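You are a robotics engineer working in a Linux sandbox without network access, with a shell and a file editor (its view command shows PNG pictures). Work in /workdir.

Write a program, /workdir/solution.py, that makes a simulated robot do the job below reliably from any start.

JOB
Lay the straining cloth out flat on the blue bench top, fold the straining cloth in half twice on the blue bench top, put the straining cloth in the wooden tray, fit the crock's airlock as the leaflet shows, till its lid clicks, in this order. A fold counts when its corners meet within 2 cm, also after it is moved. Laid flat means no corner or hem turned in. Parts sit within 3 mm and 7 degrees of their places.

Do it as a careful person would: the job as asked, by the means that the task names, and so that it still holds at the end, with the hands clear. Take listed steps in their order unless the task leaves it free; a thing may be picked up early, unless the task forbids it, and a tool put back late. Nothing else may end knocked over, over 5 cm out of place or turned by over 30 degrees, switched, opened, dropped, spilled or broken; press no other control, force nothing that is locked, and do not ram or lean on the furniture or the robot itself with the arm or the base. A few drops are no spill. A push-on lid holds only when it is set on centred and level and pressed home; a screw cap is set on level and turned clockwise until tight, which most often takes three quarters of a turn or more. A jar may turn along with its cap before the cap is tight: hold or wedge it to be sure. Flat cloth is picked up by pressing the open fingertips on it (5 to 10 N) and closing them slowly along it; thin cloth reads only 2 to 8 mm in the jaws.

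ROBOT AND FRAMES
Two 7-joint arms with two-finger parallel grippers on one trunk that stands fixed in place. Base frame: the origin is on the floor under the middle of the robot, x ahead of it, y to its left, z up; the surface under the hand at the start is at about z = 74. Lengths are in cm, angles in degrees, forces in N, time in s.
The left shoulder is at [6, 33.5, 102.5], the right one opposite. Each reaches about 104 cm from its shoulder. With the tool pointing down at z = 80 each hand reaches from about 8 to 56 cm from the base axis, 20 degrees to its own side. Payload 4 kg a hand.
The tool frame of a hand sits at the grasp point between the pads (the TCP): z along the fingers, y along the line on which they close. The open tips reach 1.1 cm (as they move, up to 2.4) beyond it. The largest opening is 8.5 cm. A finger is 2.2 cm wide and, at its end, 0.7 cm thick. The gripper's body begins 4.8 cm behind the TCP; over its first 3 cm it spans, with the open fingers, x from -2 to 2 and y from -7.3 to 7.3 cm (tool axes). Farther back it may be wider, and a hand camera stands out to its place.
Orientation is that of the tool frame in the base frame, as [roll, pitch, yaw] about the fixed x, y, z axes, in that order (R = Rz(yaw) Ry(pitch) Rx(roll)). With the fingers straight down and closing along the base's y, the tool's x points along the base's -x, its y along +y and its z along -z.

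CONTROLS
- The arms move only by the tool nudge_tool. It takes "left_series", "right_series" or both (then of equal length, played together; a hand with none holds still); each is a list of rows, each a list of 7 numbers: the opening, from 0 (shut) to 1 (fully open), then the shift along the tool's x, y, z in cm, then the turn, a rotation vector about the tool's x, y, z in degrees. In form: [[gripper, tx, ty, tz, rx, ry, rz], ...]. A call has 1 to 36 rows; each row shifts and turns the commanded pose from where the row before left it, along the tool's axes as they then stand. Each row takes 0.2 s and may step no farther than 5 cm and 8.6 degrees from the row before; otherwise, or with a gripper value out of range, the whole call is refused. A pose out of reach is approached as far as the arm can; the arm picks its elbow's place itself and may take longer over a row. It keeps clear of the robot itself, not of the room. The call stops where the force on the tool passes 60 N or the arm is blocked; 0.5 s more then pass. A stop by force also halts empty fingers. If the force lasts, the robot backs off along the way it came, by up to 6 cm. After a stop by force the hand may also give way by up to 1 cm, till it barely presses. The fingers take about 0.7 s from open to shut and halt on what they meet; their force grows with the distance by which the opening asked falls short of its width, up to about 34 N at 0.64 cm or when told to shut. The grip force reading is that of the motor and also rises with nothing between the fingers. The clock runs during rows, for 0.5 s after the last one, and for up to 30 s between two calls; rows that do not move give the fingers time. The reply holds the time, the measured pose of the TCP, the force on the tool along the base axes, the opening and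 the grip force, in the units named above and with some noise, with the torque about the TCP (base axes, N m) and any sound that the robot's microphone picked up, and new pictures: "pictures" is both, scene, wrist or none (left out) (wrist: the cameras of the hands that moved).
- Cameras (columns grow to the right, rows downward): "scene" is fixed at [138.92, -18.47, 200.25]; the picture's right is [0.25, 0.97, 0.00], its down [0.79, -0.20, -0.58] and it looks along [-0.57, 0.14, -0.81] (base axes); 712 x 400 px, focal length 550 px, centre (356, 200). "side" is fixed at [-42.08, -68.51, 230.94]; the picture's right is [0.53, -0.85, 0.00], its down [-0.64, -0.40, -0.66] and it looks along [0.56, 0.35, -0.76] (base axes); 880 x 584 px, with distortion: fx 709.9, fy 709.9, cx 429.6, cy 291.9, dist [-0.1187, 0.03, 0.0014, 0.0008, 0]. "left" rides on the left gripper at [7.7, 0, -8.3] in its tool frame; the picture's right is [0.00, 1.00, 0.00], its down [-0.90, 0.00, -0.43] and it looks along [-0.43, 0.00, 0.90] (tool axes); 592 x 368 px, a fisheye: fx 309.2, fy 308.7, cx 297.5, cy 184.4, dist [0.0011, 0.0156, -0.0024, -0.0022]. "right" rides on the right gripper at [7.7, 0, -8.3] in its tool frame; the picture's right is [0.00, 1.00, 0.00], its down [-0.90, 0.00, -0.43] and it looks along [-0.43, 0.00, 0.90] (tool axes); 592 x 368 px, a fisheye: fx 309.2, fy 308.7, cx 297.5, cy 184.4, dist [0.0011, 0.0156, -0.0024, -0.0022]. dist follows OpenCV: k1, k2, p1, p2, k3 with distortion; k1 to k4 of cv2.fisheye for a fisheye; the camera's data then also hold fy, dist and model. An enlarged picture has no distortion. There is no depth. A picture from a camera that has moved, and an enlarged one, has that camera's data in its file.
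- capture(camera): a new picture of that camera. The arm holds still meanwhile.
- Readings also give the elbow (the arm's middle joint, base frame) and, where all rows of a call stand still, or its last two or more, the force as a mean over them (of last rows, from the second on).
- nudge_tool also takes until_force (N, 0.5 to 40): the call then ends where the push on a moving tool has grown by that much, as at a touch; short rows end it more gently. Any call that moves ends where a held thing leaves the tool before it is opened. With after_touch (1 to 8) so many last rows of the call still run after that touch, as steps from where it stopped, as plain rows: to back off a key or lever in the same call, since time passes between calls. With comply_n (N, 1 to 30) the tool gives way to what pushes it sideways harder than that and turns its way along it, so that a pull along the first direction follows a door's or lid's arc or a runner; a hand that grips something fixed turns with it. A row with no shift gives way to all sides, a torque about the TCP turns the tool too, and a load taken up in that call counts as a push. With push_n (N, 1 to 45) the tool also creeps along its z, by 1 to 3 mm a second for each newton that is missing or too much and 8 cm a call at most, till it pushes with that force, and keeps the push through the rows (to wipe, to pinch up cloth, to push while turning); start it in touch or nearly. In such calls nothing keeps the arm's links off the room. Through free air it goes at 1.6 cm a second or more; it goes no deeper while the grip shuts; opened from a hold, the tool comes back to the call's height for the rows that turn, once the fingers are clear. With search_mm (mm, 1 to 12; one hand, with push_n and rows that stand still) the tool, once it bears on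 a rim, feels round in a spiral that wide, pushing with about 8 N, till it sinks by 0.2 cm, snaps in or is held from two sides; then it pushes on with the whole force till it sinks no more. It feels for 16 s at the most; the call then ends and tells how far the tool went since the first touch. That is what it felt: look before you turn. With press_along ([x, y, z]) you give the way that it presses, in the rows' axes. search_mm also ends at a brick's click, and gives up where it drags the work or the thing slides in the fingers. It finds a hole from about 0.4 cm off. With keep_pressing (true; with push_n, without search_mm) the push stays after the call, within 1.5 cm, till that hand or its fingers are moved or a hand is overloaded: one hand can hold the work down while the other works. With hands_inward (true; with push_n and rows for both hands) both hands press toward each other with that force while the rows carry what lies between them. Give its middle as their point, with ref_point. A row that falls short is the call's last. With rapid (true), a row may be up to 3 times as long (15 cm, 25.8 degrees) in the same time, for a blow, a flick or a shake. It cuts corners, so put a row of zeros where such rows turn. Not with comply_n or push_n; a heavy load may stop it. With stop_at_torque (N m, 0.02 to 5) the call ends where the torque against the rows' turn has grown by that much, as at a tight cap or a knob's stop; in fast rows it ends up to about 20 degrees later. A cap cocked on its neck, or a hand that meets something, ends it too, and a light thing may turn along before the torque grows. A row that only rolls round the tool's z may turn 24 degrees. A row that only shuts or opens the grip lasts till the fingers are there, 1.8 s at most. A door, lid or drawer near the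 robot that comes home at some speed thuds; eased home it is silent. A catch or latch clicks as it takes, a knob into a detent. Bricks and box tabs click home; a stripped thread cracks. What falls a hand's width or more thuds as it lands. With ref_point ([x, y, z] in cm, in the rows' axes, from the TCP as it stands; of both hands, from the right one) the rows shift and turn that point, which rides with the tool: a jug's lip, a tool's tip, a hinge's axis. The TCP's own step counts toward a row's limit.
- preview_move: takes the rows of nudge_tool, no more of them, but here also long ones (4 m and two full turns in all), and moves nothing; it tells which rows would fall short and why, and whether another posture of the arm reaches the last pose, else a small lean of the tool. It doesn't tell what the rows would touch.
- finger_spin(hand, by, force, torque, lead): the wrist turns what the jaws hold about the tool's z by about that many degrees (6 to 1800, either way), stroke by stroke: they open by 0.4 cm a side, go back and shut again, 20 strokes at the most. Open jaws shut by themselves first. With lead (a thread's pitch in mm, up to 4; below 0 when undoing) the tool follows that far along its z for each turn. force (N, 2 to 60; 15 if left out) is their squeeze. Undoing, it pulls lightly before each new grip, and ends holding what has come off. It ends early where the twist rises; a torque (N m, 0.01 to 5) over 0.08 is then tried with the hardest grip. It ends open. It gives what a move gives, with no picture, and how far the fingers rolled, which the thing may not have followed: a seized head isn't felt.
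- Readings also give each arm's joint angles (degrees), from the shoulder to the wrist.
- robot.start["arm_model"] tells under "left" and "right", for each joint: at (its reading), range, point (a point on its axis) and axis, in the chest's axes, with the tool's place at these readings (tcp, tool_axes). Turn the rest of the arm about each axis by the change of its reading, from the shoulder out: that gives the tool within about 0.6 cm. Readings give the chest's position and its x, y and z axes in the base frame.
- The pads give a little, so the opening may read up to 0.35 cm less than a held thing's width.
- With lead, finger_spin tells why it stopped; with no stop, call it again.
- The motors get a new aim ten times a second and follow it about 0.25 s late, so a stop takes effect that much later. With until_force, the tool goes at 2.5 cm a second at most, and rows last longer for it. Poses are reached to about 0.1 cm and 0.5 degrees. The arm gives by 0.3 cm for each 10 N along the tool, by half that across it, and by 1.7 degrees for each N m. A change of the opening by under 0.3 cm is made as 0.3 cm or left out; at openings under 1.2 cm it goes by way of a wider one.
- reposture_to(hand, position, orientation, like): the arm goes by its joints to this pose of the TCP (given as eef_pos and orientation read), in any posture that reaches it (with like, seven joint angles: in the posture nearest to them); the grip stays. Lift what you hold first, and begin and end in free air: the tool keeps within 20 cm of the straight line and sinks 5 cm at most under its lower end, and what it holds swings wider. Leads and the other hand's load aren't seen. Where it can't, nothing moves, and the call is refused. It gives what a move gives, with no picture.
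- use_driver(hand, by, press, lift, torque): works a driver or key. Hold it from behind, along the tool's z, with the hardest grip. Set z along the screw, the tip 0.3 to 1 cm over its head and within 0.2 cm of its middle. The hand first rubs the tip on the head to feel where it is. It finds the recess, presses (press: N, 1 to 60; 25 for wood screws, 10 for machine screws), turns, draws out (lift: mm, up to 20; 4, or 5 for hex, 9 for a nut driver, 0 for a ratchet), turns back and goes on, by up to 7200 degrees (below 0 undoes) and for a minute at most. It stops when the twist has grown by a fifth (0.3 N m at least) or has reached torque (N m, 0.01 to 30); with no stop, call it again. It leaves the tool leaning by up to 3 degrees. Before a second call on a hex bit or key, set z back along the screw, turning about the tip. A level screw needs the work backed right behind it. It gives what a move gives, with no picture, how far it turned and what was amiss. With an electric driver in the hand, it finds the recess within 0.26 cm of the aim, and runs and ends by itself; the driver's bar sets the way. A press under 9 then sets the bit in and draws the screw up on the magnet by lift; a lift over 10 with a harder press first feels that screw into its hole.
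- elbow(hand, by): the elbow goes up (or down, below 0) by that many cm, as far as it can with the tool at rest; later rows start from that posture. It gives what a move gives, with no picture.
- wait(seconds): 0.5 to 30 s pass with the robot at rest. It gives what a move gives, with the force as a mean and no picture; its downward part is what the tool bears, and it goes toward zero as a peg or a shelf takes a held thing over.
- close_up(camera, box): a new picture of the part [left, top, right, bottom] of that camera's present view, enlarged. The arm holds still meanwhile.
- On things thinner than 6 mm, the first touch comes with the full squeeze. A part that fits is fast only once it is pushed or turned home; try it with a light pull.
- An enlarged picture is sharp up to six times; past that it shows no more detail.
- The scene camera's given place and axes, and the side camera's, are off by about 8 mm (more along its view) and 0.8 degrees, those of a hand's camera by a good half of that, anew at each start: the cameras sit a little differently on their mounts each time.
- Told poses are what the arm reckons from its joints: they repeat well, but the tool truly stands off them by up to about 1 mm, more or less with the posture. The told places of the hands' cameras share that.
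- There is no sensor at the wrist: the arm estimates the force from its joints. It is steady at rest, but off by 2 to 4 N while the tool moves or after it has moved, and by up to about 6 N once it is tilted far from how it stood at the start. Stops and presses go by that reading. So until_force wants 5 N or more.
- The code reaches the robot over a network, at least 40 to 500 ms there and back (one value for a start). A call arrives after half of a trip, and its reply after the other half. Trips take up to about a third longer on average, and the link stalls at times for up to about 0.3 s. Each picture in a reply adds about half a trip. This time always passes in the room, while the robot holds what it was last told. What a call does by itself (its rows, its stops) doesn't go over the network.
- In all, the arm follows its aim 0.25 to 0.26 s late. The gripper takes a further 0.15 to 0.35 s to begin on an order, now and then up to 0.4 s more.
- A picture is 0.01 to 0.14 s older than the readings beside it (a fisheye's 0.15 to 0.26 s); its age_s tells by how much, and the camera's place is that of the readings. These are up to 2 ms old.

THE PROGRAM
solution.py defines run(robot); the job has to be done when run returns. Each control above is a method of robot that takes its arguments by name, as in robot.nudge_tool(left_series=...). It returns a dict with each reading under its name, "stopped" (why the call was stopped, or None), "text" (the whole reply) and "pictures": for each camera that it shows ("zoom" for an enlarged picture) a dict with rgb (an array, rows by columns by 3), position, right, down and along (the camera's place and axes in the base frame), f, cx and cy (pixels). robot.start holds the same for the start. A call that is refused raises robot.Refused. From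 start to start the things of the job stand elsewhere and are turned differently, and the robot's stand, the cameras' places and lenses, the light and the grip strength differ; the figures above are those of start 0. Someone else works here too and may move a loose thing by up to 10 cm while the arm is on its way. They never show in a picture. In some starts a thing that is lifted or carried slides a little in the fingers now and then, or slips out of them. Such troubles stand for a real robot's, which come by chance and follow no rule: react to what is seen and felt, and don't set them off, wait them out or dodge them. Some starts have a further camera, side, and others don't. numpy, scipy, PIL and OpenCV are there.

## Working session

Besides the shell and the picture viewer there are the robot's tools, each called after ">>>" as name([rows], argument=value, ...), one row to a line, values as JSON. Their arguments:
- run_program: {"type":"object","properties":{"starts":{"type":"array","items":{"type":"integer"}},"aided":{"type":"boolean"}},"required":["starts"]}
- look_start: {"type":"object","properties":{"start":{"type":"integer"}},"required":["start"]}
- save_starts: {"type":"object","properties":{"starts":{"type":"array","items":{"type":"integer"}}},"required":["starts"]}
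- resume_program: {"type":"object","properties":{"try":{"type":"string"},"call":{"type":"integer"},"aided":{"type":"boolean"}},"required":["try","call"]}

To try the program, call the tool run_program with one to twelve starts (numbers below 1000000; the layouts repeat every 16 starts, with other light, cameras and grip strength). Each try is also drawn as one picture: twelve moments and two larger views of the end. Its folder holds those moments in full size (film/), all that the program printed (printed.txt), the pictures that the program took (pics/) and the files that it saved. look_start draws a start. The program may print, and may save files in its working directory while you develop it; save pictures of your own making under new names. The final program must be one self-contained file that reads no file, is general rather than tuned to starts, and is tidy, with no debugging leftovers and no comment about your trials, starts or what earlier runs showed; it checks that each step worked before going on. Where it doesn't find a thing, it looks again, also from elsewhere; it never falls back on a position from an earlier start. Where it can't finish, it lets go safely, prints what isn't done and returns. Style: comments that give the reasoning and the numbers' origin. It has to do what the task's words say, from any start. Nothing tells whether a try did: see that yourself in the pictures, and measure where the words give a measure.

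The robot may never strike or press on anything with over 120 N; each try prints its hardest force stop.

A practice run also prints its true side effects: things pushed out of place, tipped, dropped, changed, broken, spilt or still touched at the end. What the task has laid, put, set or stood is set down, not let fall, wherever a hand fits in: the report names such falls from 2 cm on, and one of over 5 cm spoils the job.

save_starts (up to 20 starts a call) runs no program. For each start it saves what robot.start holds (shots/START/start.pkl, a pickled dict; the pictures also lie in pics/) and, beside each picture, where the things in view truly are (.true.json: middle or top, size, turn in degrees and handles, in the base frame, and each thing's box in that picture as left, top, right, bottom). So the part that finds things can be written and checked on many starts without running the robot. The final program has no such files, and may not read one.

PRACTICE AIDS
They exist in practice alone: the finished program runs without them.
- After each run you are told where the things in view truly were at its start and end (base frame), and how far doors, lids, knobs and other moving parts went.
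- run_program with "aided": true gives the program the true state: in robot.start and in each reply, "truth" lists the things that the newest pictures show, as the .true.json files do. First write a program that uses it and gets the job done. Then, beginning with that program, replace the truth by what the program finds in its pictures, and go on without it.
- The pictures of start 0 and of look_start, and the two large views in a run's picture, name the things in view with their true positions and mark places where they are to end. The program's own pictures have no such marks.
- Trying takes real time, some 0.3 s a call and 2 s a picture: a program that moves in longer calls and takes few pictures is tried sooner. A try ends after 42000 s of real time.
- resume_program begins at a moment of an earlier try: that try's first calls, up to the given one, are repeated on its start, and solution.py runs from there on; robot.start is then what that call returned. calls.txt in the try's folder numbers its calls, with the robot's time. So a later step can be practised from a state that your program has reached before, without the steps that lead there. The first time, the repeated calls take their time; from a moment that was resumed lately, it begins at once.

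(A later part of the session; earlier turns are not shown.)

>>> run_program(starts=[0,1,3,4,5,8,11,14,2,7,9,13], aided=true)

```text
start 0: the program ran to its end; ended at 367 s after 125 calls; force stops 0; side effects: none; picture: runs/012_start0/film.png
truly, at the start (base frame, cm): straining cloth middle [51.3, -13.0, 76.1], its own corners [[45.2, -5.8, 74.1], [41.4, -16.4, 74.7], [50.7, -24.7, 74.1], [53.1, -5.4, 75.2]], 23% lying open; blue bench top top [72.0, -9.9, 74.0], turned -90.0 degrees; wooden tray top [65.2, -36.8, 74.4], turned -82.0 degrees; cider crock middle [62.9, 17.5, 81.6], turned -142.0 degrees; green neck ring middle [42.8, 41.2, 74.5], turned -165.0 degrees; rubber bung middle [54.8, 31.9, 75.4], turned 72.0 degrees; airlock cup middle [47.1, 22.2, 77.5], turned 139.0 degrees; yellow float middle [61.8, 4.2, 76.0], turned -25.0 degrees; red airlock lid middle [57.8, 41.7, 75.1], turned 44.0 degrees; drilled block middle [45.5, 31.1, 75.5], turned -90.0 degrees; wooden tray middle [65.2, -36.8, 75.7], turned -82.0 degrees
truly, at the end (base frame, cm): straining cloth middle [48.9, -14.0, 75.2], its own corners [[44.3, -22.5, 74.4], [51.0, -24.7, 74.5], [59.4, -20.8, 75.0], [57.5, -21.2, 74.1]], 27% lying open; blue bench top top [72.0, -9.9, 74.0], turned -90.0 degrees; wooden tray top [65.4, -54.7, 74.4], turned -89.0 degrees; cider crock middle [62.9, 17.5, 81.6], turned -142.0 degrees; green neck ring middle [42.8, 41.2, 74.5], turned -165.0 degrees; rubber bung middle [54.8, 31.9, 75.4], turned 72.0 degrees; airlock cup middle [47.1, 22.2, 77.5], turned 139.0 degrees; yellow float middle [61.8, 4.2, 76.0], turned -25.0 degrees; red airlock lid middle [57.8, 41.7, 75.1], turned 44.0 degrees; drilled block middle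 [45.5, 31.1, 75.5], turned -90.0 degrees

start 1: the program ran to its end; ended at 222 s after 87 calls; force stops 0; side effects: none; picture: runs/012_start1/film.png
truly, at the start (base frame, cm): straining cloth middle [52.8, -3.6, 75.9], its own corners [[45.9, 2.5, 74.1], [41.3, -6.2, 75.3], [51.2, -14.3, 74.3], [64.1, 1.9, 74.1]], 31% lying open; blue bench top top [67.0, 0.1, 74.0], turned -90.0 degrees; wooden tray top [57.0, -36.4, 74.4], turned -85.0 degrees; cider crock middle [70.9, 22.9, 81.6], turned -161.0 degrees; green neck ring middle [51.2, 27.7, 74.5], turned -45.0 degrees; rubber bung middle [59.1, 35.7, 75.4], turned -117.0 degrees; airlock cup middle [47.7, 14.1, 77.5], turned 168.0 degrees; yellow float middle [46.6, 36.5, 76.0], turned 124.0 degrees; red airlock lid middle [62.7, 49.5, 75.1], turned 82.0 degrees; drilled block middle [40.5, 41.1, 75.5], turned -90.0 degrees
truly, at the end (base frame, cm): straining cloth middle [58.6, -13.4, 74.4], its own corners [[38.8, -2.9, 74.5], [47.0, -27.7, 74.3], [74.0, -30.2, 74.1], [74.1, 1.9, 74.1]], 76% lying open; blue bench top top [67.0, 0.1, 74.0], turned -90.0 degrees; wooden tray top [57.2, -47.6, 74.4], turned -89.0 degrees; cider crock middle [70.9, 22.9, 81.6], turned -161.0 degrees; green neck ring middle [51.2, 27.7, 74.5], turned -45.0 degrees; rubber bung middle [59.1, 35.7, 75.4], turned -117.0 degrees; airlock cup middle [47.7, 14.1, 77.5], turned 168.0 degrees; yellow float middle [46.6, 36.5, 76.0], turned 124.0 degrees; red airlock lid middle [62.7, 49.5, 75.1], turned 82.0 degrees; drilled block middle [40.5, 41.1, 75.5], turned -90.0 degrees

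start 3: the program ran to its end; ended at 218 s after 88 calls; force stops 0; side effects: none; picture: runs/012_start3/film.png
truly, at the start (base frame, cm): straining cloth middle [57.8, -1.9, 76.2], its own corners [[50.2, 4.1, 74.1], [47.2, -5.3, 76.2], [59.1, -11.5, 74.1], [57.9, 4.8, 76.3]], 23% lying open; blue bench top top [72.0, -4.9, 74.0], turned -90.0 degrees; wooden tray top [62.3, -39.1, 74.4], turned -114.0 degrees; cider crock middle [71.4, 21.3, 81.6], turned -75.0 degrees; green neck ring middle [47.1, 11.1, 74.5], turned 108.0 degrees; rubber bung middle [60.1, 36.0, 75.4], turned -54.0 degrees; airlock cup middle [64.5, 46.6, 77.5], turned 21.0 degrees; yellow float middle [51.4, 26.3, 76.0], turned -74.0 degrees; red airlock lid middle [53.3, 46.1, 75.1], turned -59.0 degrees; wooden tray middle [62.3, -39.1, 75.7], turned -114.0 degrees; drilled block middle [45.5, 36.1, 75.5], turned -90.0 degrees
truly, at the end (base frame, cm): straining cloth middle [61.9, -13.3, 74.3], its own corners [[44.7, 5.7, 74.1], [42.9, -28.3, 74.1], [79.4, -27.4, 74.3], [73.4, -0.8, 75.0]], 82% lying open; blue bench top top [72.0, -4.9, 74.0], turned -90.0 degrees; wooden tray top [62.4, -49.8, 74.4], turned -90.0 degrees; cider crock middle [71.4, 21.3, 81.6], turned -75.0 degrees; green neck ring middle [47.1, 11.1, 74.5], turned 108.0 degrees; rubber bung middle [60.1, 36.0, 75.4], turned -54.0 degrees; airlock cup middle [64.5, 46.6, 77.5], turned 21.0 degrees; yellow float middle [51.4, 26.3, 76.0], turned -74.0 degrees; red airlock lid middle [53.3, 46.1, 75.1], turned -59.0 degrees; drilled block middle [45.5, 36.1, 75.5], turned -90.0 degrees

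start 4: the program ran to its end; ended at 281 s after 93 calls; force stops 0; side effects: none; picture: runs/012_start4/film.png
truly, at the start (base frame, cm): straining cloth middle [55.4, 0.8, 75.9], its own corners [[48.2, 7.1, 74.1], [43.9, -2.7, 75.1], [55.7, -9.5, 74.1], [66.9, 6.8, 74.1]], 29% lying open; blue bench top top [72.0, 0.1, 74.0], turned -90.0 degrees; wooden tray top [57.8, -32.9, 74.4], turned -94.0 degrees; cider crock middle [73.3, 20.7, 81.6], turned 149.0 degrees; green neck ring middle [50.2, 16.3, 74.5], turned -139.0 degrees; rubber bung middle [69.1, 45.4, 75.4], turned -175.0 degrees; airlock cup middle [59.9, 31.8, 77.5], turned -69.0 degrees; yellow float middle [58.6, 25.2, 76.0], turned -151.0 degrees; red airlock lid middle [56.1, 43.5, 75.1], turned -17.0 degrees; drilled block middle [45.5, 41.1, 75.5], turned -90.0 degrees; wooden tray middle [57.8, -32.9, 75.7], turned -94.0 degrees
truly, at the end (base frame, cm): straining cloth middle [50.2, -2.7, 74.7], its own corners [[57.8, -12.7, 74.1], [56.0, -12.8, 74.5], [56.9, -13.2, 75.0], [61.8, -4.1, 74.1]], 26% lying open; blue bench top top [72.0, 0.1, 74.0], turned -90.0 degrees; wooden tray top [57.9, -46.4, 74.4], turned -90.0 degrees; cider crock middle [73.3, 20.7, 81.6], turned 149.0 degrees; green neck ring middle [50.2, 16.3, 74.5], turned -139.0 degrees; rubber bung middle [69.1, 45.4, 75.4], turned -175.0 degrees; airlock cup middle [59.9, 31.8, 77.5], turned -69.0 degrees; yellow float middle [58.6, 25.2, 76.0], turned -151.0 degrees; red airlock lid middle [56.1, 43.5, 75.1], turned -17.0 degrees; drilled block middle [45.5, 41.1, 75.5], turned -90.0 degrees

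start 5: the program ran to its end; ended at 208 s after 77 calls; force stops 0; side effects: none; picture: runs/012_start5/film.png
truly, at the start (base frame, cm): straining cloth middle [53.7, -0.9, 75.8], its own corners [[45.0, 3.2, 74.1], [43.0, -6.2, 76.1], [56.5, -12.4, 74.1], [65.0, 12.4, 74.1]], 32% lying open; blue bench top top [72.0, 0.1, 74.0], turned -90.0 degrees; wooden tray top [58.2, -33.1, 74.4], turned -102.0 degrees; cider crock middle [69.8, 44.1, 81.6], turned 91.0 degrees; green neck ring middle [49.8, 29.3, 74.5], turned 175.0 degrees; rubber bung middle [58.3, 52.4, 75.4], turned 16.0 degrees; airlock cup middle [66.3, 14.4, 77.5], turned 80.0 degrees; yellow float middle [69.4, 24.7, 76.0], turned 40.0 degrees; red airlock lid middle [52.3, 22.2, 75.1], turned -99.0 degrees; drilled block middle [45.5, 41.1, 75.5], turned -90.0 degrees; wooden tray middle [58.2, -33.1, 75.7], turned -102.0 degrees
truly, at the end (base frame, cm): straining cloth middle [65.3, -6.9, 74.9], its own corners [[73.2, 13.5, 74.9], [63.4, 0.5, 74.1], [50.1, -27.5, 75.0], [71.6, -8.9, 74.1]], 41% lying open; blue bench top top [72.0, 0.1, 74.0], turned -90.0 degrees; wooden tray top [58.2, -47.5, 74.4], turned -89.0 degrees; cider crock middle [69.8, 44.1, 81.6], turned 91.0 degrees; green neck ring middle [49.8, 29.3, 74.5], turned 175.0 degrees; rubber bung middle [58.3, 52.4, 75.4], turned 16.0 degrees; airlock cup middle [65.0, 23.3, 75.7], turned 8.0 degrees; yellow float middle [69.4, 24.7, 76.0], turned 40.0 degrees; red airlock lid middle [52.3, 22.2, 75.1], turned -99.0 degrees; drilled block middle [45.5, 41.1, 75.5], turned -90.0 degrees

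start 8: the program crashed; ended at 204 s after 83 calls; force stops 0; side effects: straining cloth on the floor; picture: runs/012_start8/film.png
truly, at the start (base frame, cm): straining cloth middle [58.8, -7.7, 75.9], its own corners [[52.9, 0.0, 74.1], [48.4, -9.8, 74.9], [57.3, -18.0, 74.1], [75.3, -3.1, 74.1]], 28% lying open; blue bench top top [72.0, -9.9, 74.0], turned -90.0 degrees; wooden tray top [68.0, -46.7, 74.4], turned -108.0 degrees; cider crock middle [66.0, 16.4, 81.6], turned 154.0 degrees; green neck ring middle [51.3, 13.7, 74.5], turned 17.0 degrees; rubber bung middle [48.4, 3.2, 75.4], turned -113.0 degrees; airlock cup middle [56.6, 29.8, 77.5], turned 3.0 degrees; yellow float middle [60.9, 45.1, 76.0], turned 26.0 degrees; red airlock lid middle [72.8, 36.0, 75.1], turned 43.0 degrees; drilled block middle [45.5, 31.1, 75.5], turned -90.0 degrees
truly, at the end (base frame, cm): straining cloth middle [32.3, -15.6, 1.6], its own corners [[35.2, -38.7, 2.3], [40.6, -11.0, 0.1], [26.5, -9.6, 2.5], [37.0, -8.8, 0.8]], 23% lying open; blue bench top top [72.0, -9.9, 74.0], turned -90.0 degrees; wooden tray top [37.3, -42.1, 74.4], turned -91.0 degrees; cider crock middle [66.0, 16.4, 81.6], turned 154.0 degrees; green neck ring middle [51.3, 13.7, 74.5], turned 17.0 degrees; rubber bung middle [48.4, 3.2, 75.4], turned -113.0 degrees; airlock cup middle [56.6, 29.8, 77.5], turned 3.0 degrees; yellow float middle [60.9, 45.1, 76.0], turned 26.0 degrees; red airlock lid middle [72.8, 36.0, 75.1], turned 43.0 degrees; drilled block middle [45.5, 31.1, 75.5], turned -90.0 degrees
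Traceback (most recent call last):
  File "solution.py", line 668, in run
    (air_job if idx in (2,7,9,13) else cloth_job)(b,T,idx)
    ~~~~~~~~~~~~~~~~~~~~~~~~~~~~~~~~~~~~~~~~~~~~~^^^^^^^^^
  File "solution.py", line 461, in cloth_job
    M=Map(pic,c,30,75 if t['lies_open']<0.5 else 74.15); m,red=cloth_mask(M,c,edge-3); H=hems(M,m,red); area=m.sum()/100/CW/CL
                                                                                         ~~~~^^^^^^^^^
  File "solution.py", line 289, in hems
    P=M.xy(np.argwhere(red[::2,::2])*2); Z=linkage(P,'single')
                                           ~~~~~~~^^^^^^^^^^^^
ValueError: The number of observations cannot be determined on an empty distance matrix.

start 11: the program ran to its end; ended at 315 s after 115 calls; force stops 0; side effects: none; picture: runs/012_start11/film.png
truly, at the start (base frame, cm): straining cloth middle [50.9, -17.3, 76.0], its own corners [[44.8, -9.6, 74.1], [40.7, -20.8, 75.3], [51.9, -28.4, 74.1], [67.4, -10.0, 74.1]], 28% lying open; blue bench top top [67.0, -14.9, 74.0], turned -90.0 degrees; wooden tray top [53.0, -43.3, 74.4], turned -102.0 degrees; cider crock middle [69.7, 7.4, 81.6], turned -26.0 degrees; green neck ring middle [46.3, 34.5, 74.5], turned 172.0 degrees; rubber bung middle [57.3, 34.2, 75.4], turned -58.0 degrees; airlock cup middle [49.8, -0.1, 77.5], turned 157.0 degrees; yellow float middle [57.2, 24.3, 76.0], turned 123.0 degrees; red airlock lid middle [49.4, 8.1, 75.1], turned 70.0 degrees; drilled block middle [40.5, 26.1, 75.5], turned -90.0 degrees; wooden tray middle [53.0, -43.3, 75.7], turned -102.0 degrees
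truly, at the end (base frame, cm): straining cloth middle [43.1, -22.8, 75.1], its own corners [[47.7, -29.9, 74.1], [44.5, -35.8, 74.2], [55.0, -29.0, 74.3], [47.2, -20.0, 74.1]], 29% lying open; blue bench top top [67.0, -14.9, 74.0], turned -90.0 degrees; wooden tray top [53.0, -62.7, 74.4], turned -89.0 degrees; cider crock middle [69.7, 7.4, 81.6], turned -26.0 degrees; green neck ring middle [46.3, 34.5, 74.5], turned 172.0 degrees; rubber bung middle [57.3, 34.2, 75.4], turned -58.0 degrees; airlock cup middle [49.8, -0.1, 77.5], turned 157.0 degrees; yellow float middle [57.2, 24.3, 76.0], turned 123.0 degrees; red airlock lid middle [49.4, 8.1, 75.1], turned 70.0 degrees; drilled block middle [40.5, 26.1, 75.5], turned -90.0 degrees

start 14: the program crashed; ended at 158 s after 63 calls; force stops 1, the hardest at 60 N; side effects: straining cloth on the floor; picture: runs/012_start14/film.png
truly, at the start (base frame, cm): straining cloth middle [58.0, -6.4, 76.0], its own corners [[55.2, 2.0, 74.1], [47.2, -4.5, 74.3], [55.0, -16.2, 74.1], [63.0, -7.8, 80.3]], 24% lying open; blue bench top top [77.0, -4.9, 74.0], turned -90.0 degrees; wooden tray top [70.7, -47.9, 74.4], turned -100.0 degrees; cider crock middle [68.7, 12.4, 81.6], turned 54.0 degrees; green neck ring middle [67.8, 36.2, 74.5], turned -94.0 degrees; rubber bung middle [49.8, 49.2, 75.4], turned -130.0 degrees; airlock cup middle [50.2, 23.8, 77.5], turned -27.0 degrees; yellow float middle [68.2, 42.7, 76.0], turned 22.0 degrees; red airlock lid middle [62.8, 27.1, 75.1], turned 17.0 degrees; drilled block middle [50.5, 36.1, 75.5], turned -90.0 degrees
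truly, at the end (base frame, cm): straining cloth middle [35.4, -10.4, 1.4], its own corners [[39.4, -11.6, 0.1], [51.0, -0.7, 0.2], [25.2, -4.4, 0.8], [18.1, -22.7, 0.1]], 34% lying open; blue bench top top [77.0, -4.9, 74.0], turned -90.0 degrees; wooden tray top [70.9, -52.7, 74.4], turned -90.0 degrees; cider crock middle [68.7, 12.4, 81.6], turned 54.0 degrees; green neck ring middle [67.8, 36.2, 74.5], turned -94.0 degrees; rubber bung middle [49.8, 49.2, 75.4], turned -130.0 degrees; airlock cup middle [50.2, 23.8, 77.5], turned -27.0 degrees; yellow float middle [68.2, 42.7, 76.0], turned 22.0 degrees; red airlock lid middle [62.8, 27.1, 75.1], turned 17.0 degrees; drilled block middle [50.5, 36.1, 75.5], turned -90.0 degrees
Traceback (most recent call last):
  File "solution.py", line 668, in run
    (air_job if idx in (2,7,9,13) else cloth_job)(b,T,idx)
    ~~~~~~~~~~~~~~~~~~~~~~~~~~~~~~~~~~~~~~~~~~~~~^^^^^^^^^
  File "solution.py", line 461, in cloth_job
    M=Map(pic,c,30,75 if t['lies_open']<0.5 else 74.15); m,red=cloth_mask(M,c,edge-3); H=hems(M,m,red); area=m.sum()/100/CW/CL
                                                               ~~~~~~~~~~^^^^^^^^^^^^
  File "solution.py", line 190, in cloth_mask
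    k=np.bincount(core[(core>0)&near]).argmax()
ValueError: attempt to get argmax of an empty sequence

start 2: the program ran to its end; ended at 118 s after 71 calls; force stops 0; side effects: none; picture: runs/012_start2/film.png
truly, at the start (base frame, cm): straining cloth middle [54.4, -10.2, 76.0], its own corners [[45.7, -6.3, 74.1], [44.2, -15.3, 77.3], [58.0, -20.3, 74.1], [63.6, 2.7, 74.1]], 29% lying open; blue bench top top [72.0, -4.9, 74.0], turned -90.0 degrees; wooden tray top [60.4, -44.0, 74.4], turned -63.0 degrees; cider crock middle [74.3, 15.8, 81.6], turned 157.0 degrees; green neck ring middle [55.9, 20.1, 74.5], turned 99.0 degrees; rubber bung middle [60.6, 29.5, 75.4], turned -63.0 degrees; airlock cup middle [50.2, 14.8, 75.7], turned 83.0 degrees; yellow float middle [64.0, 35.2, 76.0], turned 131.0 degrees; red airlock lid middle [62.7, 42.4, 75.1], turned -14.0 degrees; drilled block middle [45.5, 36.1, 75.5], turned -90.0 degrees
truly, at the end (base frame, cm): straining cloth middle [54.4, -10.2, 76.0], its own corners [[45.7, -6.3, 74.1], [44.2, -15.3, 77.3], [58.0, -20.3, 74.1], [63.6, 2.7, 74.1]], 29% lying open; blue bench top top [72.0, -4.9, 74.0], turned -90.0 degrees; wooden tray top [60.4, -44.0, 74.4], turned -63.0 degrees; cider crock middle [74.3, 15.7, 81.6], turned 157.0 degrees; green neck ring middle [74.4, 15.7, 87.3], turned 66.0 degrees; rubber bung middle [74.3, 15.8, 89.0], turned -63.0 degrees; airlock cup middle [81.9, 12.6, 75.7], turned 134.0 degrees; yellow float middle [64.0, 35.2, 76.0], turned 131.0 degrees; red airlock lid middle [62.7, 42.4, 75.1], turned -14.0 degrees; drilled block middle [45.5, 36.1, 75.5], turned -90.0 degrees; airlock leaflet middle [94.0, 28.8, 87.3], turned -87.0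 degrees; wooden tray middle [60.4, -44.0, 75.7], turned -63.0 degrees

start 7: the program ran to its end; ended at 51 s after 30 calls; force stops 0; side effects: none; picture: runs/012_start7/film.png
truly, at the start (base frame, cm): straining cloth middle [58.1, 9.5, 76.1], its own corners [[50.3, 13.6, 74.1], [47.1, 5.1, 75.0], [62.4, -2.1, 74.1], [58.1, 13.5, 77.2]], 24% lying open; blue bench top top [77.0, 5.1, 74.0], turned -90.0 degrees; wooden tray top [70.4, -31.6, 74.4], turned -63.0 degrees; cider crock middle [70.5, 38.8, 81.6], turned -137.0 degrees; green neck ring middle [56.1, 38.1, 74.5], turned 173.0 degrees; rubber bung middle [54.9, 57.5, 75.4], turned 16.0 degrees; airlock cup middle [55.3, 25.8, 75.7], turned -164.0 degrees; yellow float middle [57.1, 21.6, 76.0], turned 119.0 degrees; red airlock lid middle [67.2, 55.2, 75.1], turned -23.0 degrees; drilled block middle [50.5, 46.1, 75.5], turned -90.0 degrees
truly, at the end (base frame, cm): straining cloth middle [58.1, 9.5, 76.1], its own corners [[50.3, 13.6, 74.1], [47.1, 5.1, 75.0], [62.4, -2.1, 74.1], [58.1, 13.5, 77.2]], 24% lying open; blue bench top top [77.0, 5.1, 74.0], turned -90.0 degrees; wooden tray top [70.4, -31.6, 74.4], turned -63.0 degrees; cider crock middle [70.5, 38.8, 81.6], turned -137.0 degrees; green neck ring middle [59.5, 46.9, 74.5], turned 168.0 degrees; rubber bung middle [54.9, 57.5, 75.4], turned 16.0 degrees; airlock cup middle [55.3, 25.8, 75.7], turned -164.0 degrees; yellow float middle [57.1, 21.6, 76.0], turned 119.0 degrees; red airlock lid middle [67.2, 55.2, 75.1], turned -23.0 degrees; drilled block middle [50.5, 46.1, 75.5], turned -90.0 degrees; airlock leaflet middle [93.9, 39.8, 87.3], turned -78.0 degrees

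start 9: the program ran to its end; ended at 212 s after 115 calls; force stops 0; side effects: none; picture: runs/012_start9/film.png
truly, at the start (base frame, cm): straining cloth middle [62.7, -8.9, 75.9], its own corners [[54.6, -5.9, 74.1], [53.5, -15.1, 75.2], [69.6, -15.1, 74.1], [62.3, -5.8, 77.5]], 25% lying open; blue bench top top [72.0, -9.9, 74.0], turned -90.0 degrees; wooden tray top [64.2, -51.4, 74.4], turned -71.0 degrees; cider crock middle [73.4, 18.1, 81.6], turned 141.0 degrees; green neck ring middle [61.3, 39.7, 74.5], turned -101.0 degrees; rubber bung middle [56.4, 29.4, 75.4], turned -124.0 degrees; airlock cup middle [72.1, 35.0, 77.5], turned -158.0 degrees; yellow float middle [40.8, 22.2, 76.0], turned 87.0 degrees; red airlock lid middle [60.4, 19.6, 75.1], turned -32.0 degrees; drilled block middle [45.5, 31.1, 75.5], turned -90.0 degrees
truly, at the end (base frame, cm): straining cloth middle [62.7, -8.9, 75.9], its own corners [[54.6, -5.9, 74.1], [53.5, -15.1, 75.2], [69.6, -15.1, 74.1], [62.3, -5.8, 77.5]], 25% lying open; blue bench top top [72.0, -9.9, 74.0], turned -90.0 degrees; wooden tray top [64.2, -51.4, 74.4], turned -71.0 degrees; cider crock middle [73.4, 18.1, 81.6], turned 142.0 degrees; green neck ring middle [73.4, 18.0, 87.3], turned -101.0 degrees; rubber bung middle [73.5, 18.1, 89.0], turned -122.0 degrees; airlock cup middle [73.6, 18.1, 91.7], turned -156.0 degrees; yellow float middle [73.6, 18.1, 93.6], turned 76.0 degrees; red airlock lid middle [73.7, 18.1, 95.1], turned -61.0 degrees; airlock leaflet middle [95.3, 27.9, 87.3], turned -89.0 degrees; drilled block middle [45.5, 31.1, 75.5], turned -90.0 degrees; wooden tray middle [64.2, -51.4, 75.7], turned -71.0 degrees

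start 13: the program ran to its end; ended at 99 s after 62 calls; force stops 0; side effects: none; picture: runs/012_start13/film.png
truly, at the start (base frame, cm): straining cloth middle [49.6, -8.1, 76.0], its own corners [[42.3, -3.0, 74.1], [39.2, -12.9, 74.6], [50.9, -17.3, 74.1], [59.8, -2.0, 74.1]], 26% lying open; blue bench top top [67.0, -4.9, 74.0], turned -90.0 degrees; wooden tray top [62.3, -40.5, 74.4], turned -105.0 degrees; cider crock middle [67.6, 15.7, 81.6], turned -119.0 degrees; green neck ring middle [52.9, 8.3, 74.5], turned -54.0 degrees; rubber bung middle [36.0, 28.5, 75.4], turned -149.0 degrees; airlock cup middle [57.7, 29.1, 77.5], turned -47.0 degrees; yellow float middle [58.7, 52.3, 76.0], turned -109.0 degrees; red airlock lid middle [49.8, 30.2, 75.1], turned 48.0 degrees; drilled block middle [40.5, 36.1, 75.5], turned -90.0 degrees
truly, at the end (base frame, cm): straining cloth middle [49.6, -8.1, 76.0], its own corners [[42.3, -3.0, 74.1], [39.2, -12.9, 74.6], [50.9, -17.3, 74.1], [59.8, -2.0, 74.1]], 26% lying open; blue bench top top [67.0, -4.9, 74.0], turned -90.0 degrees; wooden tray top [62.3, -40.5, 74.4], turned -105.0 degrees; cider crock middle [67.6, 15.7, 81.6], turned -119.0 degrees; green neck ring middle [67.5, 15.8, 87.3], turned -54.0 degrees; rubber bung middle [67.9, 15.7, 90.0], turned 138.0 degrees; airlock cup middle [73.5, 22.7, 75.7], turned 171.0 degrees; yellow float middle [58.7, 52.3, 76.0], turned -109.0 degrees; red airlock lid middle [49.8, 30.2, 75.1], turned 48.0 degrees; airlock leaflet middle [87.7, 29.4, 87.3], turned -93.0 degrees; drilled block middle [40.5, 36.1, 75.5], turned -90.0 degrees; wooden tray middle [62.3, -40.5, 75.7], turned -105.0 degrees
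```

```bash
cd /workdir; for s in 0 1 3 4; do echo "=== $s"; cut -c1-260 runs/012_start$s/log.txt; done
```

```text
=== 0
CAL left [-0.21 -0.07  0.3  -0.01 -0.26  0.02] 72 217
CAL right [ 0.49  0.18  0.21 -0.21 -0.1  -0.05] 84 303
layout 0 22.2
edge 38.0 yc -18.4 tray left -21.552544209027914 need -40.599999999999994
tray r t 34.8 [52.09, -55.17, 92.13] [-180, 0, -90] F [-0.9, 0.9, -0.3] gap 3.4 0.1 
LOOK pass0 t 38.8 [[45.2, -5.8, 74.1], [41.4, -16.4, 74.7], [50.7, -24.7, 74.1], [53.1, -5.4, 75.2]] top 80.2 open 0.23
 SEEN 0.23 L18.3 (1.4|6.1) (5.9|5.8) L6.4 (3.3|4.0) (5.9|0.2)
 PASS far True U 0 shake 0
PINCH heap 0 style 1 gap0 4.0 push 7 | l=1.24/1 r=1.21/2 | l=0.27/4 r=0.41/12 dt 11.3
 taut 23.4 l=0.32/4 r=0.36/33
 laid l=0.27/5 r=0.36/34
LOOK pass1 t 80.5 [[46.7, -16.9, 74.1], [58.3, -31.9, 74.4], [77.0, -35.5, 74.1], [74.5, -8.1, 74.6]] top 79.9 open 0.59
 SEEN 0.61 L35.9 (0.8|0.3) (1.5|3.6) L14.9 (4.4|3.6) (6.7|11.2)
 PASS far False U 1 shake 1
PINCH corner 0 style 0 gap0 4.0 push 7 | l=0.24/5 r=0.27/15 | l=0.20/27 r=0.27/14 dt 6.1
 taut 32.2 l=0.20/27 r=0.27/14
 laid l=0.20/27 r=0.27/14
LOOK pass2 t 121.0 [[41.5, -0.4, 74.1], [65.3, -18.1, 75.0], [39.4, -36.3, 77.6], [67.6, -25.8, 74.1]] top 77.7 open 0.42
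 SEEN 0.40 L27.6 (0.2|0.6) (1.2|1.1)
 PASS far True U 0 shake 0
PINCH heap 0 style 0 gap0 4.0 push 7 | l=0.00/26 r=0.56/5 | l=0.00/26 r=0.41/33 dt 14.1
PINCH heap 1 style 0 gap0 4.8 push 8 | l=0.20/33 | l=0.20/33 dt 6.7
 taut 25.5 l=0.24/34 r=0.48/34
 laid l=0.24/33 r=0.44/34
LOOK pass3 t 175.0 [[47.3, -2.2, 74.1], [55.2, -25.4, 74.7], [80.0, -33.2, 75.9], [72.4, -7.8, 74.1]] top 78.4 open 0.72
 SEEN 0.75 L29.8 (1.0|0.3) (7.0|8.8) L2.0 (4.6|6.7) (1.7|1.3)
 PASS far False U 1 shake 0
PINCH corner 0 style 0 gap0 4.0 push 7 | l=0.24/14 r=0.27/33 | l=0.24/29 r=0.27/33 dt 5.9
 taut 28.2 l=0.24/28 r=0.24/34
 laid l=0.24/28 r=0.27/33
LOOK pass4 t 210.8 [[40.2, -2.5, 74.1], [42.5, -28.0, 75.1], [63.6, -41.5, 75.1], [75.0, -12.7, 74.1]] top 77.8 open 0.83
 SEEN 0.84 L29.9 (1.9|0.4) (5.7|9.3) L28.2 (0.1|0.5) (2.4|4.4)
 PASS far True U 1 shake 0
PINCH corner 0 style 0 gap0 4.0 push 7 | l=0.20/34 r=0.41/6 | l=0.20/33 r=0.27/34 dt 5.4
 taut 21.5 l=0.20/34 r=0.24/34
 laid l=0.20/34 r=0.24/34
LOOK pass5 t 247.1 [[40.9, -2.8, 74.1], [41.4, -37.1, 74.1], [76.6, -34.8, 76.8], [79.3, -3.8, 74.1]] top 76.8 open 0.94
 SEEN 0.96 L34.3 (1.2|0.2) (0.2|0.0) L30.0 (2.1|0.5) (0.8|1.0)
FLAT False 5 -13.0
LOOK iron t 260.1 [[40.9, -2.8, 74.1], [41.4, -37.1, 74.1], [79.4, -35.7, 75.7], [79.3, -3.8, 74.1]] top 75.8 open 0.95
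IRON [ 76.6 -34.8  76.8] [ 79.4 -35.7  75.7]
PINCH mid1 0 style 0 gap0 4.4 push 7 | l=0.59/4 r=0.56/3 | l=0.27/11 r=0.27/5 dt 15.9
 laid l=0.27/10 r=0.27/5
LOOK fold1 t 300.9 [[59.5, -1.0, 74.8], [59.8, -35.3, 74.6], [59.9, -35.8, 75.1], [59.8, -1.8, 74.7]] top 75.2 open 0.51
FOLD1 [-0.3  0.8  0.1] [-0.1  0.5 -0.5]
PINCH mid2 0 style 1 gap0 5.2 push 9 | l=1.16/3 r=1.21/2 | l=0.27/8 r=0.27/5 dt 10.4
PINCH mid2 1 style 0 gap0 6.0 push 10 | l=0.48/3 r=1.24/29 | l=0.36/33 r=1.24/28 dt 13.4
 hang2 l=0.36/34 r=1.21/28
 hanging [[44.6, -24.2, 75.2], [51.6, -27.9, 74.4], [59.3, -30.6, 79.4], [57.6, -29.6, 78.2]] top 95.4 open 0.11
 laid l=0.41/33 r=1.21/28
OFF 0 {'left': [0.75, 0.51]} None [] [[21.3, 10.3, 1.7, 105.1, -0.8, 64.5, 71.0]]
LOOK fold2 t 366.1 [[44.3, -22.5, 74.4], [51.0, -24.7, 74.5], [59.4, -20.8, 75.0], [57.5, -21.2, 74.1]] top 77.9 open 0.27
FOLD2 15.2 [[-8.8, -0.2, -0.1], [-2.0, -2.4, 0.0], [6.4, 1.5, 0.5], [4.5, 1.1, -0.4]] [[39.4, -20.4, 76.1], [59.4, -20.8, 75.0], [60.5, -4.5, 74.1], [41.3, -4.2, 74.9]]
=== 1
CAL left [ 0.13  0.   -0.28  0.02  0.12 -0.07] 57 213
CAL right [ 0.04  0.14 -0.13 -0.3  -0.    0.07] 32 157
layout 1 20.6
edge 33.0 yc -12.299999999999999 tray left -21.77476904866805 need -34.5
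tray r t 30.8 [43.83, -47.86, 92.02] [-180, 0, -90] F [0.7, -0.2, 0.5] gap 3.4 0.0 
LOOK pass0 t 34.1 [[45.9, 2.5, 74.1], [41.3, -6.2, 75.3], [51.2, -14.3, 74.3], [64.1, 1.9, 74.1]] top 81.2 open 0.31
 SEEN 0.29 L20.3 (3.0|2.8) (6.6|5.5) L6.6 (2.9|4.3) (2.4|0.3)
 PASS far True U 0 shake 0
PINCH heap 0 style 1 gap0 4.0 push 7 | l=1.24/2 r=1.24/2 | l=0.24/12 r=0.52/7 dt 12.0
 taut 27.3 l=0.20/29 r=0.24/30
 laid l=0.20/30 r=0.24/30
LOOK pass1 t 73.3 [[38.8, 2.1, 74.1], [43.4, -32.2, 74.1], [72.9, -29.4, 74.1], [68.2, 4.3, 74.1]] top 75.9 open 0.84
 SEEN 0.84 L34.0 (0.4|0.6) (0.1|0.0) L2.2 (7.1|8.2) (4.0|0.7)
 PASS far False U 1 shake 0
PINCH corner 0 style 0 gap0 4.0 push 7 | l=0.12/2 r=0.36/8 | l=0.00/14 r=0.20/10 dt 9.7
PINCH corner 1 style 1 gap0 4.8 push 8 | l=1.28/1 | l=0.24/5 dt 9.8
 taut 29.4 l=0.24/5 r=0.20/10
 laid l=0.24/5 r=0.20/9
LOOK pass2 t 123.4 [[32.2, 7.2, 74.1], [34.1, -25.7, 74.1], [72.5, -23.2, 74.1], [67.0, 8.7, 74.1]] top 75.6 open 0.97
 SEEN 0.99 L33.6 (2.2|0.9) (0.4|0.5) L33.2 (1.0|0.7) (0.8|0.1)
 PASS far False U 0 shake 0
PINCH corner 0 style 0 gap0 4.0 push 7 | l=0.20/30 r=0.28/21 | l=0.20/29 r=0.24/20 dt 4.7
 taut 27.4 l=0.20/29 r=0.24/20
 laid l=0.20/30 r=0.24/21
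LOOK pass3 t 153.5 [[33.9, 1.7, 74.1], [33.3, -28.5, 74.3], [71.2, -30.1, 74.1], [68.9, 2.3, 74.1]] top 75.9 open 0.97
 SEEN 0.98 L33.9 (2.2|1.0) (0.3|0.4) L32.3 (3.0|2.8) (2.6|2.8)
 PASS far True U 1 shake 1
PINCH corner 0 style 1 gap0 4.0 push 7 | l=1.28/1 r=1.24/0 | l=0.24/4 r=0.44/4 dt 9.6
 taut 25.3 l=0.20/2 r=0.20/30
 laid l=0.20/2 r=0.20/29
LOOK pass4 t 194.4 [[38.2, 6.9, 74.2], [35.9, -27.1, 74.2], [74.1, -29.4, 74.1], [75.4, 1.9, 74.1]] top 75.6 open 0.98
 SEEN 0.98 L33.7 (0.2|0.7) (0.3|0.3) L32.9 (1.7|1.1) (0.9|0.4)
 PASS far False U 0 shake 0
PINCH corner 0 style 1 gap0 4.0 push 7 | l=1.12/1 r=1.20/0 | l=0.16/3 r=0.24/3 dt 9.4
OFF 0 {'left': [40.3, 30.67], 'right': [41.77, 18.08]} stopped in row 4 (left hand): the held thing left the tool; the commanded pose is now the measured one [] [[55.4, 36.3, 13.8, 96.6, 7.2, 45.6, -89.0], [9.1, 24.4, -17.8, 121.4, 35.7, 35.0, -99.7]]
LOST l=0.00/0 r=0.24/3
LOOK pass5 t 222.0 [[38.8, -2.9, 74.5], [47.0, -27.7, 74.3], [74.0, -30.2, 74.1], [74.1, 1.9, 74.1]] top 77.6 open 0.76
 SEEN 0.76 L33.6 (1.7|1.0) (0.8|0.4) L28.7 (0.5|0.5) (0.7|0.2)
FLAT False 5 -25.810000000000002
=== 3
CAL left [-0.16  0.37  0.02 -0.31  0.01  0.09] 22 266
CAL right [ 0.15  0.04  0.15 -0.03  0.14  0.  ] 15 279
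layout 3 19.2
edge 38.0 yc -13.35 tray left -21.276191640301587 need -35.55
tray r t 30.5 [49.21, -50.03, 91.89] [-180, 0, -90] F [-0.3, -0.3, -2.0] gap 3.39 0.1 
LOOK pass0 t 34.3 [[50.2, 4.1, 74.1], [47.2, -5.3, 76.2], [59.1, -11.5, 74.1], [57.9, 4.8, 76.3]] top 80.6 open 0.23
 SEEN 0.24 L18.3 (1.6|5.7) (5.9|3.2) L6.4 (2.2|5.3) (4.4|3.4)
 PASS far True U 0 shake 0
PINCH heap 0 style 1 gap0 4.0 push 7 | l=1.15/0 r=1.47/7 | l=0.32/6 r=1.29/23 dt 13.3
 taut 25.9 l=0.32/5 r=1.15/22
 laid l=0.28/4 r=1.15/23
LOOK pass1 t 76.6 [[45.5, -7.8, 74.4], [55.5, -28.0, 74.3], [76.0, -33.8, 75.2], [74.9, -3.4, 74.5]] top 80.2 open 0.64
 SEEN 0.67 L30.6 (4.6|3.8) (6.0|5.7) L28.7 (0.2|0.2) (1.4|5.6)
 PASS far False U 1 shake 1
PINCH corner 0 style 1 gap0 4.0 push 7 | l=1.05/0 r=1.12/0 | l=0.17/2 r=0.32/4 dt 9.5
OFF 0 {'left': [42.35, 44.38], 'right': [38.08, 32.52]} stopped in row 3 (left hand): the held thing left the tool; the commanded pose is now the measured one [] [[50.1, 57.2, -0.3, 57.4, 15.3, 70.8, -115.8], [-8.6, 40.1, -25.2, 101.5, 42.1, 34.9, -63.3]]
LOST l=0.00/0 r=0.28/4
LOOK pass2 t 104.6 [[46.1, -7.6, 74.3], [53.5, -22.7, 75.2], [75.8, -34.0, 74.8], [75.0, -3.4, 74.5]] top 79.7 open 0.61
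 SEEN 0.64 L30.3 (4.7|3.6) (1.4|0.8) L22.6 (0.5|0.3) (6.2|12.1)
 PASS far True U 1 shake 1
PINCH corner 0 style 0 gap0 4.0 push 7 | l=0.28/10 r=0.00/19 | l=0.28/16 r=0.00/18 dt 5.7
PINCH corner 1 style 0 gap0 4.8 push 8 | r=0.32/9 | r=0.28/22 dt 5.8
 taut 24.7 l=0.28/15 r=0.24/22
 laid l=0.28/15 r=0.24/23
OFF 0 {'left': [0.97, 0.98]} None [] [[-4.8, -4.2, -3.7, 106.6, -0.8, 66.7, 1.0]]
LOOK pass3 t 154.7 [[46.0, 7.9, 74.2], [39.6, -26.0, 74.1], [78.0, -26.0, 74.8], [75.6, 1.1, 74.9]] top 77.0 open 0.88
 SEEN 0.93 L34.5 (0.2|0.1) (0.1|0.4) L31.3 (3.6|4.4) (1.6|2.5)
 PASS far False U 1 shake 1
PINCH corner 0 style 0 gap0 4.0 push 7 | l=0.07/23 r=0.28/4 | l=0.07/23 r=0.24/18 dt 5.7
OFF 0 {'left': [20.04, 36.07], 'right': [20.51, 22.9]} stopped in row 10 (left hand): the held thing left the tool; the commanded pose is now the measured one [] [[35.7, 42.1, 4.7, 51.3, 3.3, 76.6, -77.7], [-15.6, 35.0, -42.3, 73.5, 27.8, 70.9, -71.7]]
LOST l=0.00/18 r=0.24/17
LOOK pass4 t 179.1 [[48.0, -22.4, 74.1], [53.7, -25.8, 74.3], [80.0, -27.3, 74.1], [69.7, -3.0, 74.9]] top 79.0 open 0.5
 SEEN 0.52 L30.5 (3.8|3.8) (0.7|3.9) L11.8 (0.6|0.4) (5.2|7.2)
 PASS far True U 1 shake 1
PINCH corner 0 style 0 gap0 4.0 push 7 | l=0.38/6 r=0.32/22 | l=0.28/22 r=0.32/22 dt 5.4
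 taut 20.8 l=0.28/22 r=0.32/23
 laid l=0.28/22 r=0.32/22
LOOK pass5 t 217.6 [[44.7, 5.7, 74.1], [42.9, -28.3, 74.1], [79.4, -27.4, 74.3], [73.4, -0.8, 75.0]] top 76.3 open 0.82
 SEEN 0.86 L33.0 (0.2|0.3) (0.8|0.2) L29.4 (4.9|3.3) (0.6|2.2)
FLAT False 5 -16.6
=== 4
CAL left [ 0.34 -0.05  0.05 -0.01  0.03 -0.05] 13 228
CAL right [-0.13 -0.   -0.03  0.06 -0.32 -0.06] 44 210
layout 4 20.3
edge 38.0 yc -9.75 tray left -18.491172925946678 need -31.95
tray r t 33.6 [44.68, -46.5, 92.03] [180, 0, -90] F [-0.2, -0.4, -0.9] gap 3.39 0.0 
LOOK pass0 t 37.5 [[48.2, 7.1, 74.1], [43.9, -2.7, 75.1], [55.7, -9.5, 74.1], [66.9, 6.8, 74.1]] top 80.8 open 0.29
 SEEN 0.27 L18.8 (2.1|2.2) (1.9|0.5) L7.2 (2.5|5.5) (6.6|3.9)
 PASS far True U 0 shake 1
PINCH heap 0 style 0 gap0 4.0 push 7 | l=0.72/8 r=0.24/36 | l=0.45/6 r=0.19/36 dt 15.8
 taut 28.9 l=0.24/37 r=0.19/36
 laid l=0.24/36 r=0.19/36
LOOK pass1 t 86.5 [[45.9, 5.3, 74.1], [46.1, -25.9, 74.1], [71.2, -25.0, 74.1], [78.1, 3.8, 74.1]] top 76.9 open 0.76
 SEEN 0.76 L32.1 (0.1|1.5) (0.1|0.2) L2.3 (3.5|4.3) (3.7|0.9)
 PASS far False U 0 shake 0
PINCH corner 0 style 0 gap0 4.0 push 7 | l=0.19/36 r=0.19/36 | l=0.19/36 r=0.19/36 dt 4.8
 taut 29.2 l=0.19/36 r=0.16/37
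 laid l=0.19/36 r=0.16/36
LOOK pass2 t 118.4 [[39.5, 6.1, 74.1], [40.0, -24.5, 74.1], [79.0, -23.8, 74.1], [77.3, 7.9, 74.1]] top 76.6 open 0.96
 SEEN 0.97 L33.3 (1.7|0.6) (0.4|0.7) L32.2 (0.6|1.5) (0.5|0.1)
 PASS far True U 1 shake 0
PINCH corner 0 style 1 gap0 4.0 push 7 | l=1.20/0 r=1.25/1 | l=0.24/36 r=0.24/13 dt 9.7
 taut 23.7 l=0.24/37 r=0.19/12
 laid l=0.24/36 r=0.19/12
LOOK pass3 t 157.2 [[40.9, 7.9, 74.5], [40.9, -25.4, 74.1], [79.2, -26.0, 74.1], [78.6, 7.4, 74.1]] top 75.9 open 0.98
 SEEN 0.98 L33.3 (0.3|0.2) (0.5|0.3) L33.2 (1.5|1.0) (0.8|1.1)
FLAT True 3 -15.690000000000005
PINCH mid1 0 style 0 gap0 4.4 push 7 | l=0.19/37 r=0.24/32 | l=0.19/36 r=0.24/31 dt 10.7
 laid l=0.19/36 r=0.24/32
LOOK fold1 t 188.7 [[58.2, 8.6, 74.1], [59.8, -25.6, 74.3], [59.7, -27.2, 74.1], [61.7, 6.2, 74.2]] top 75.7 open 0.52
FOLD1 [-3.5  2.4 -0.1] [0.1 1.6 0.2]
PINCH mid2 0 style 0 gap0 5.2 push 9 | l=0.56/4 r=0.61/5 | l=0.29/4 r=0.32/6 dt 16.1
PINCH mid2 1 style 0 gap0 6.0 push 10 | l=0.72/6 r=0.51/30 | l=0.35/14 r=0.51/29 dt 16.9
PINCH mid2 2 style 0 gap0 6.8 push 10 | l=0.64/6 | l=0.40/12 dt 15.5
 hang2 l=0.40/12 r=0.32/22
 hanging [[57.0, -20.5, 77.2], [54.9, -21.8, 78.1], [55.3, -25.1, 78.6], [60.7, -16.4, 81.5]] top 96.4 open 0.1
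 laid l=0.40/12 r=0.32/22
LOOK fold2 t 280.5 [[57.8, -12.7, 74.1], [56.0, -12.8, 74.5], [56.9, -13.2, 75.0], [61.8, -4.1, 74.1]] top 76.9 open 0.26
FOLD2 10.5 [[-0.3, -2.0, -0.3], [-2.1, -2.1, 0.1], [-1.2, -2.5, 0.6], [3.7, 6.6, -0.3]] [[38.4, -8.5, 75.3], [57.8, -12.7, 74.1], [60.9, 4.8, 75.2], [41.7, 5.9, 74.7]]
```

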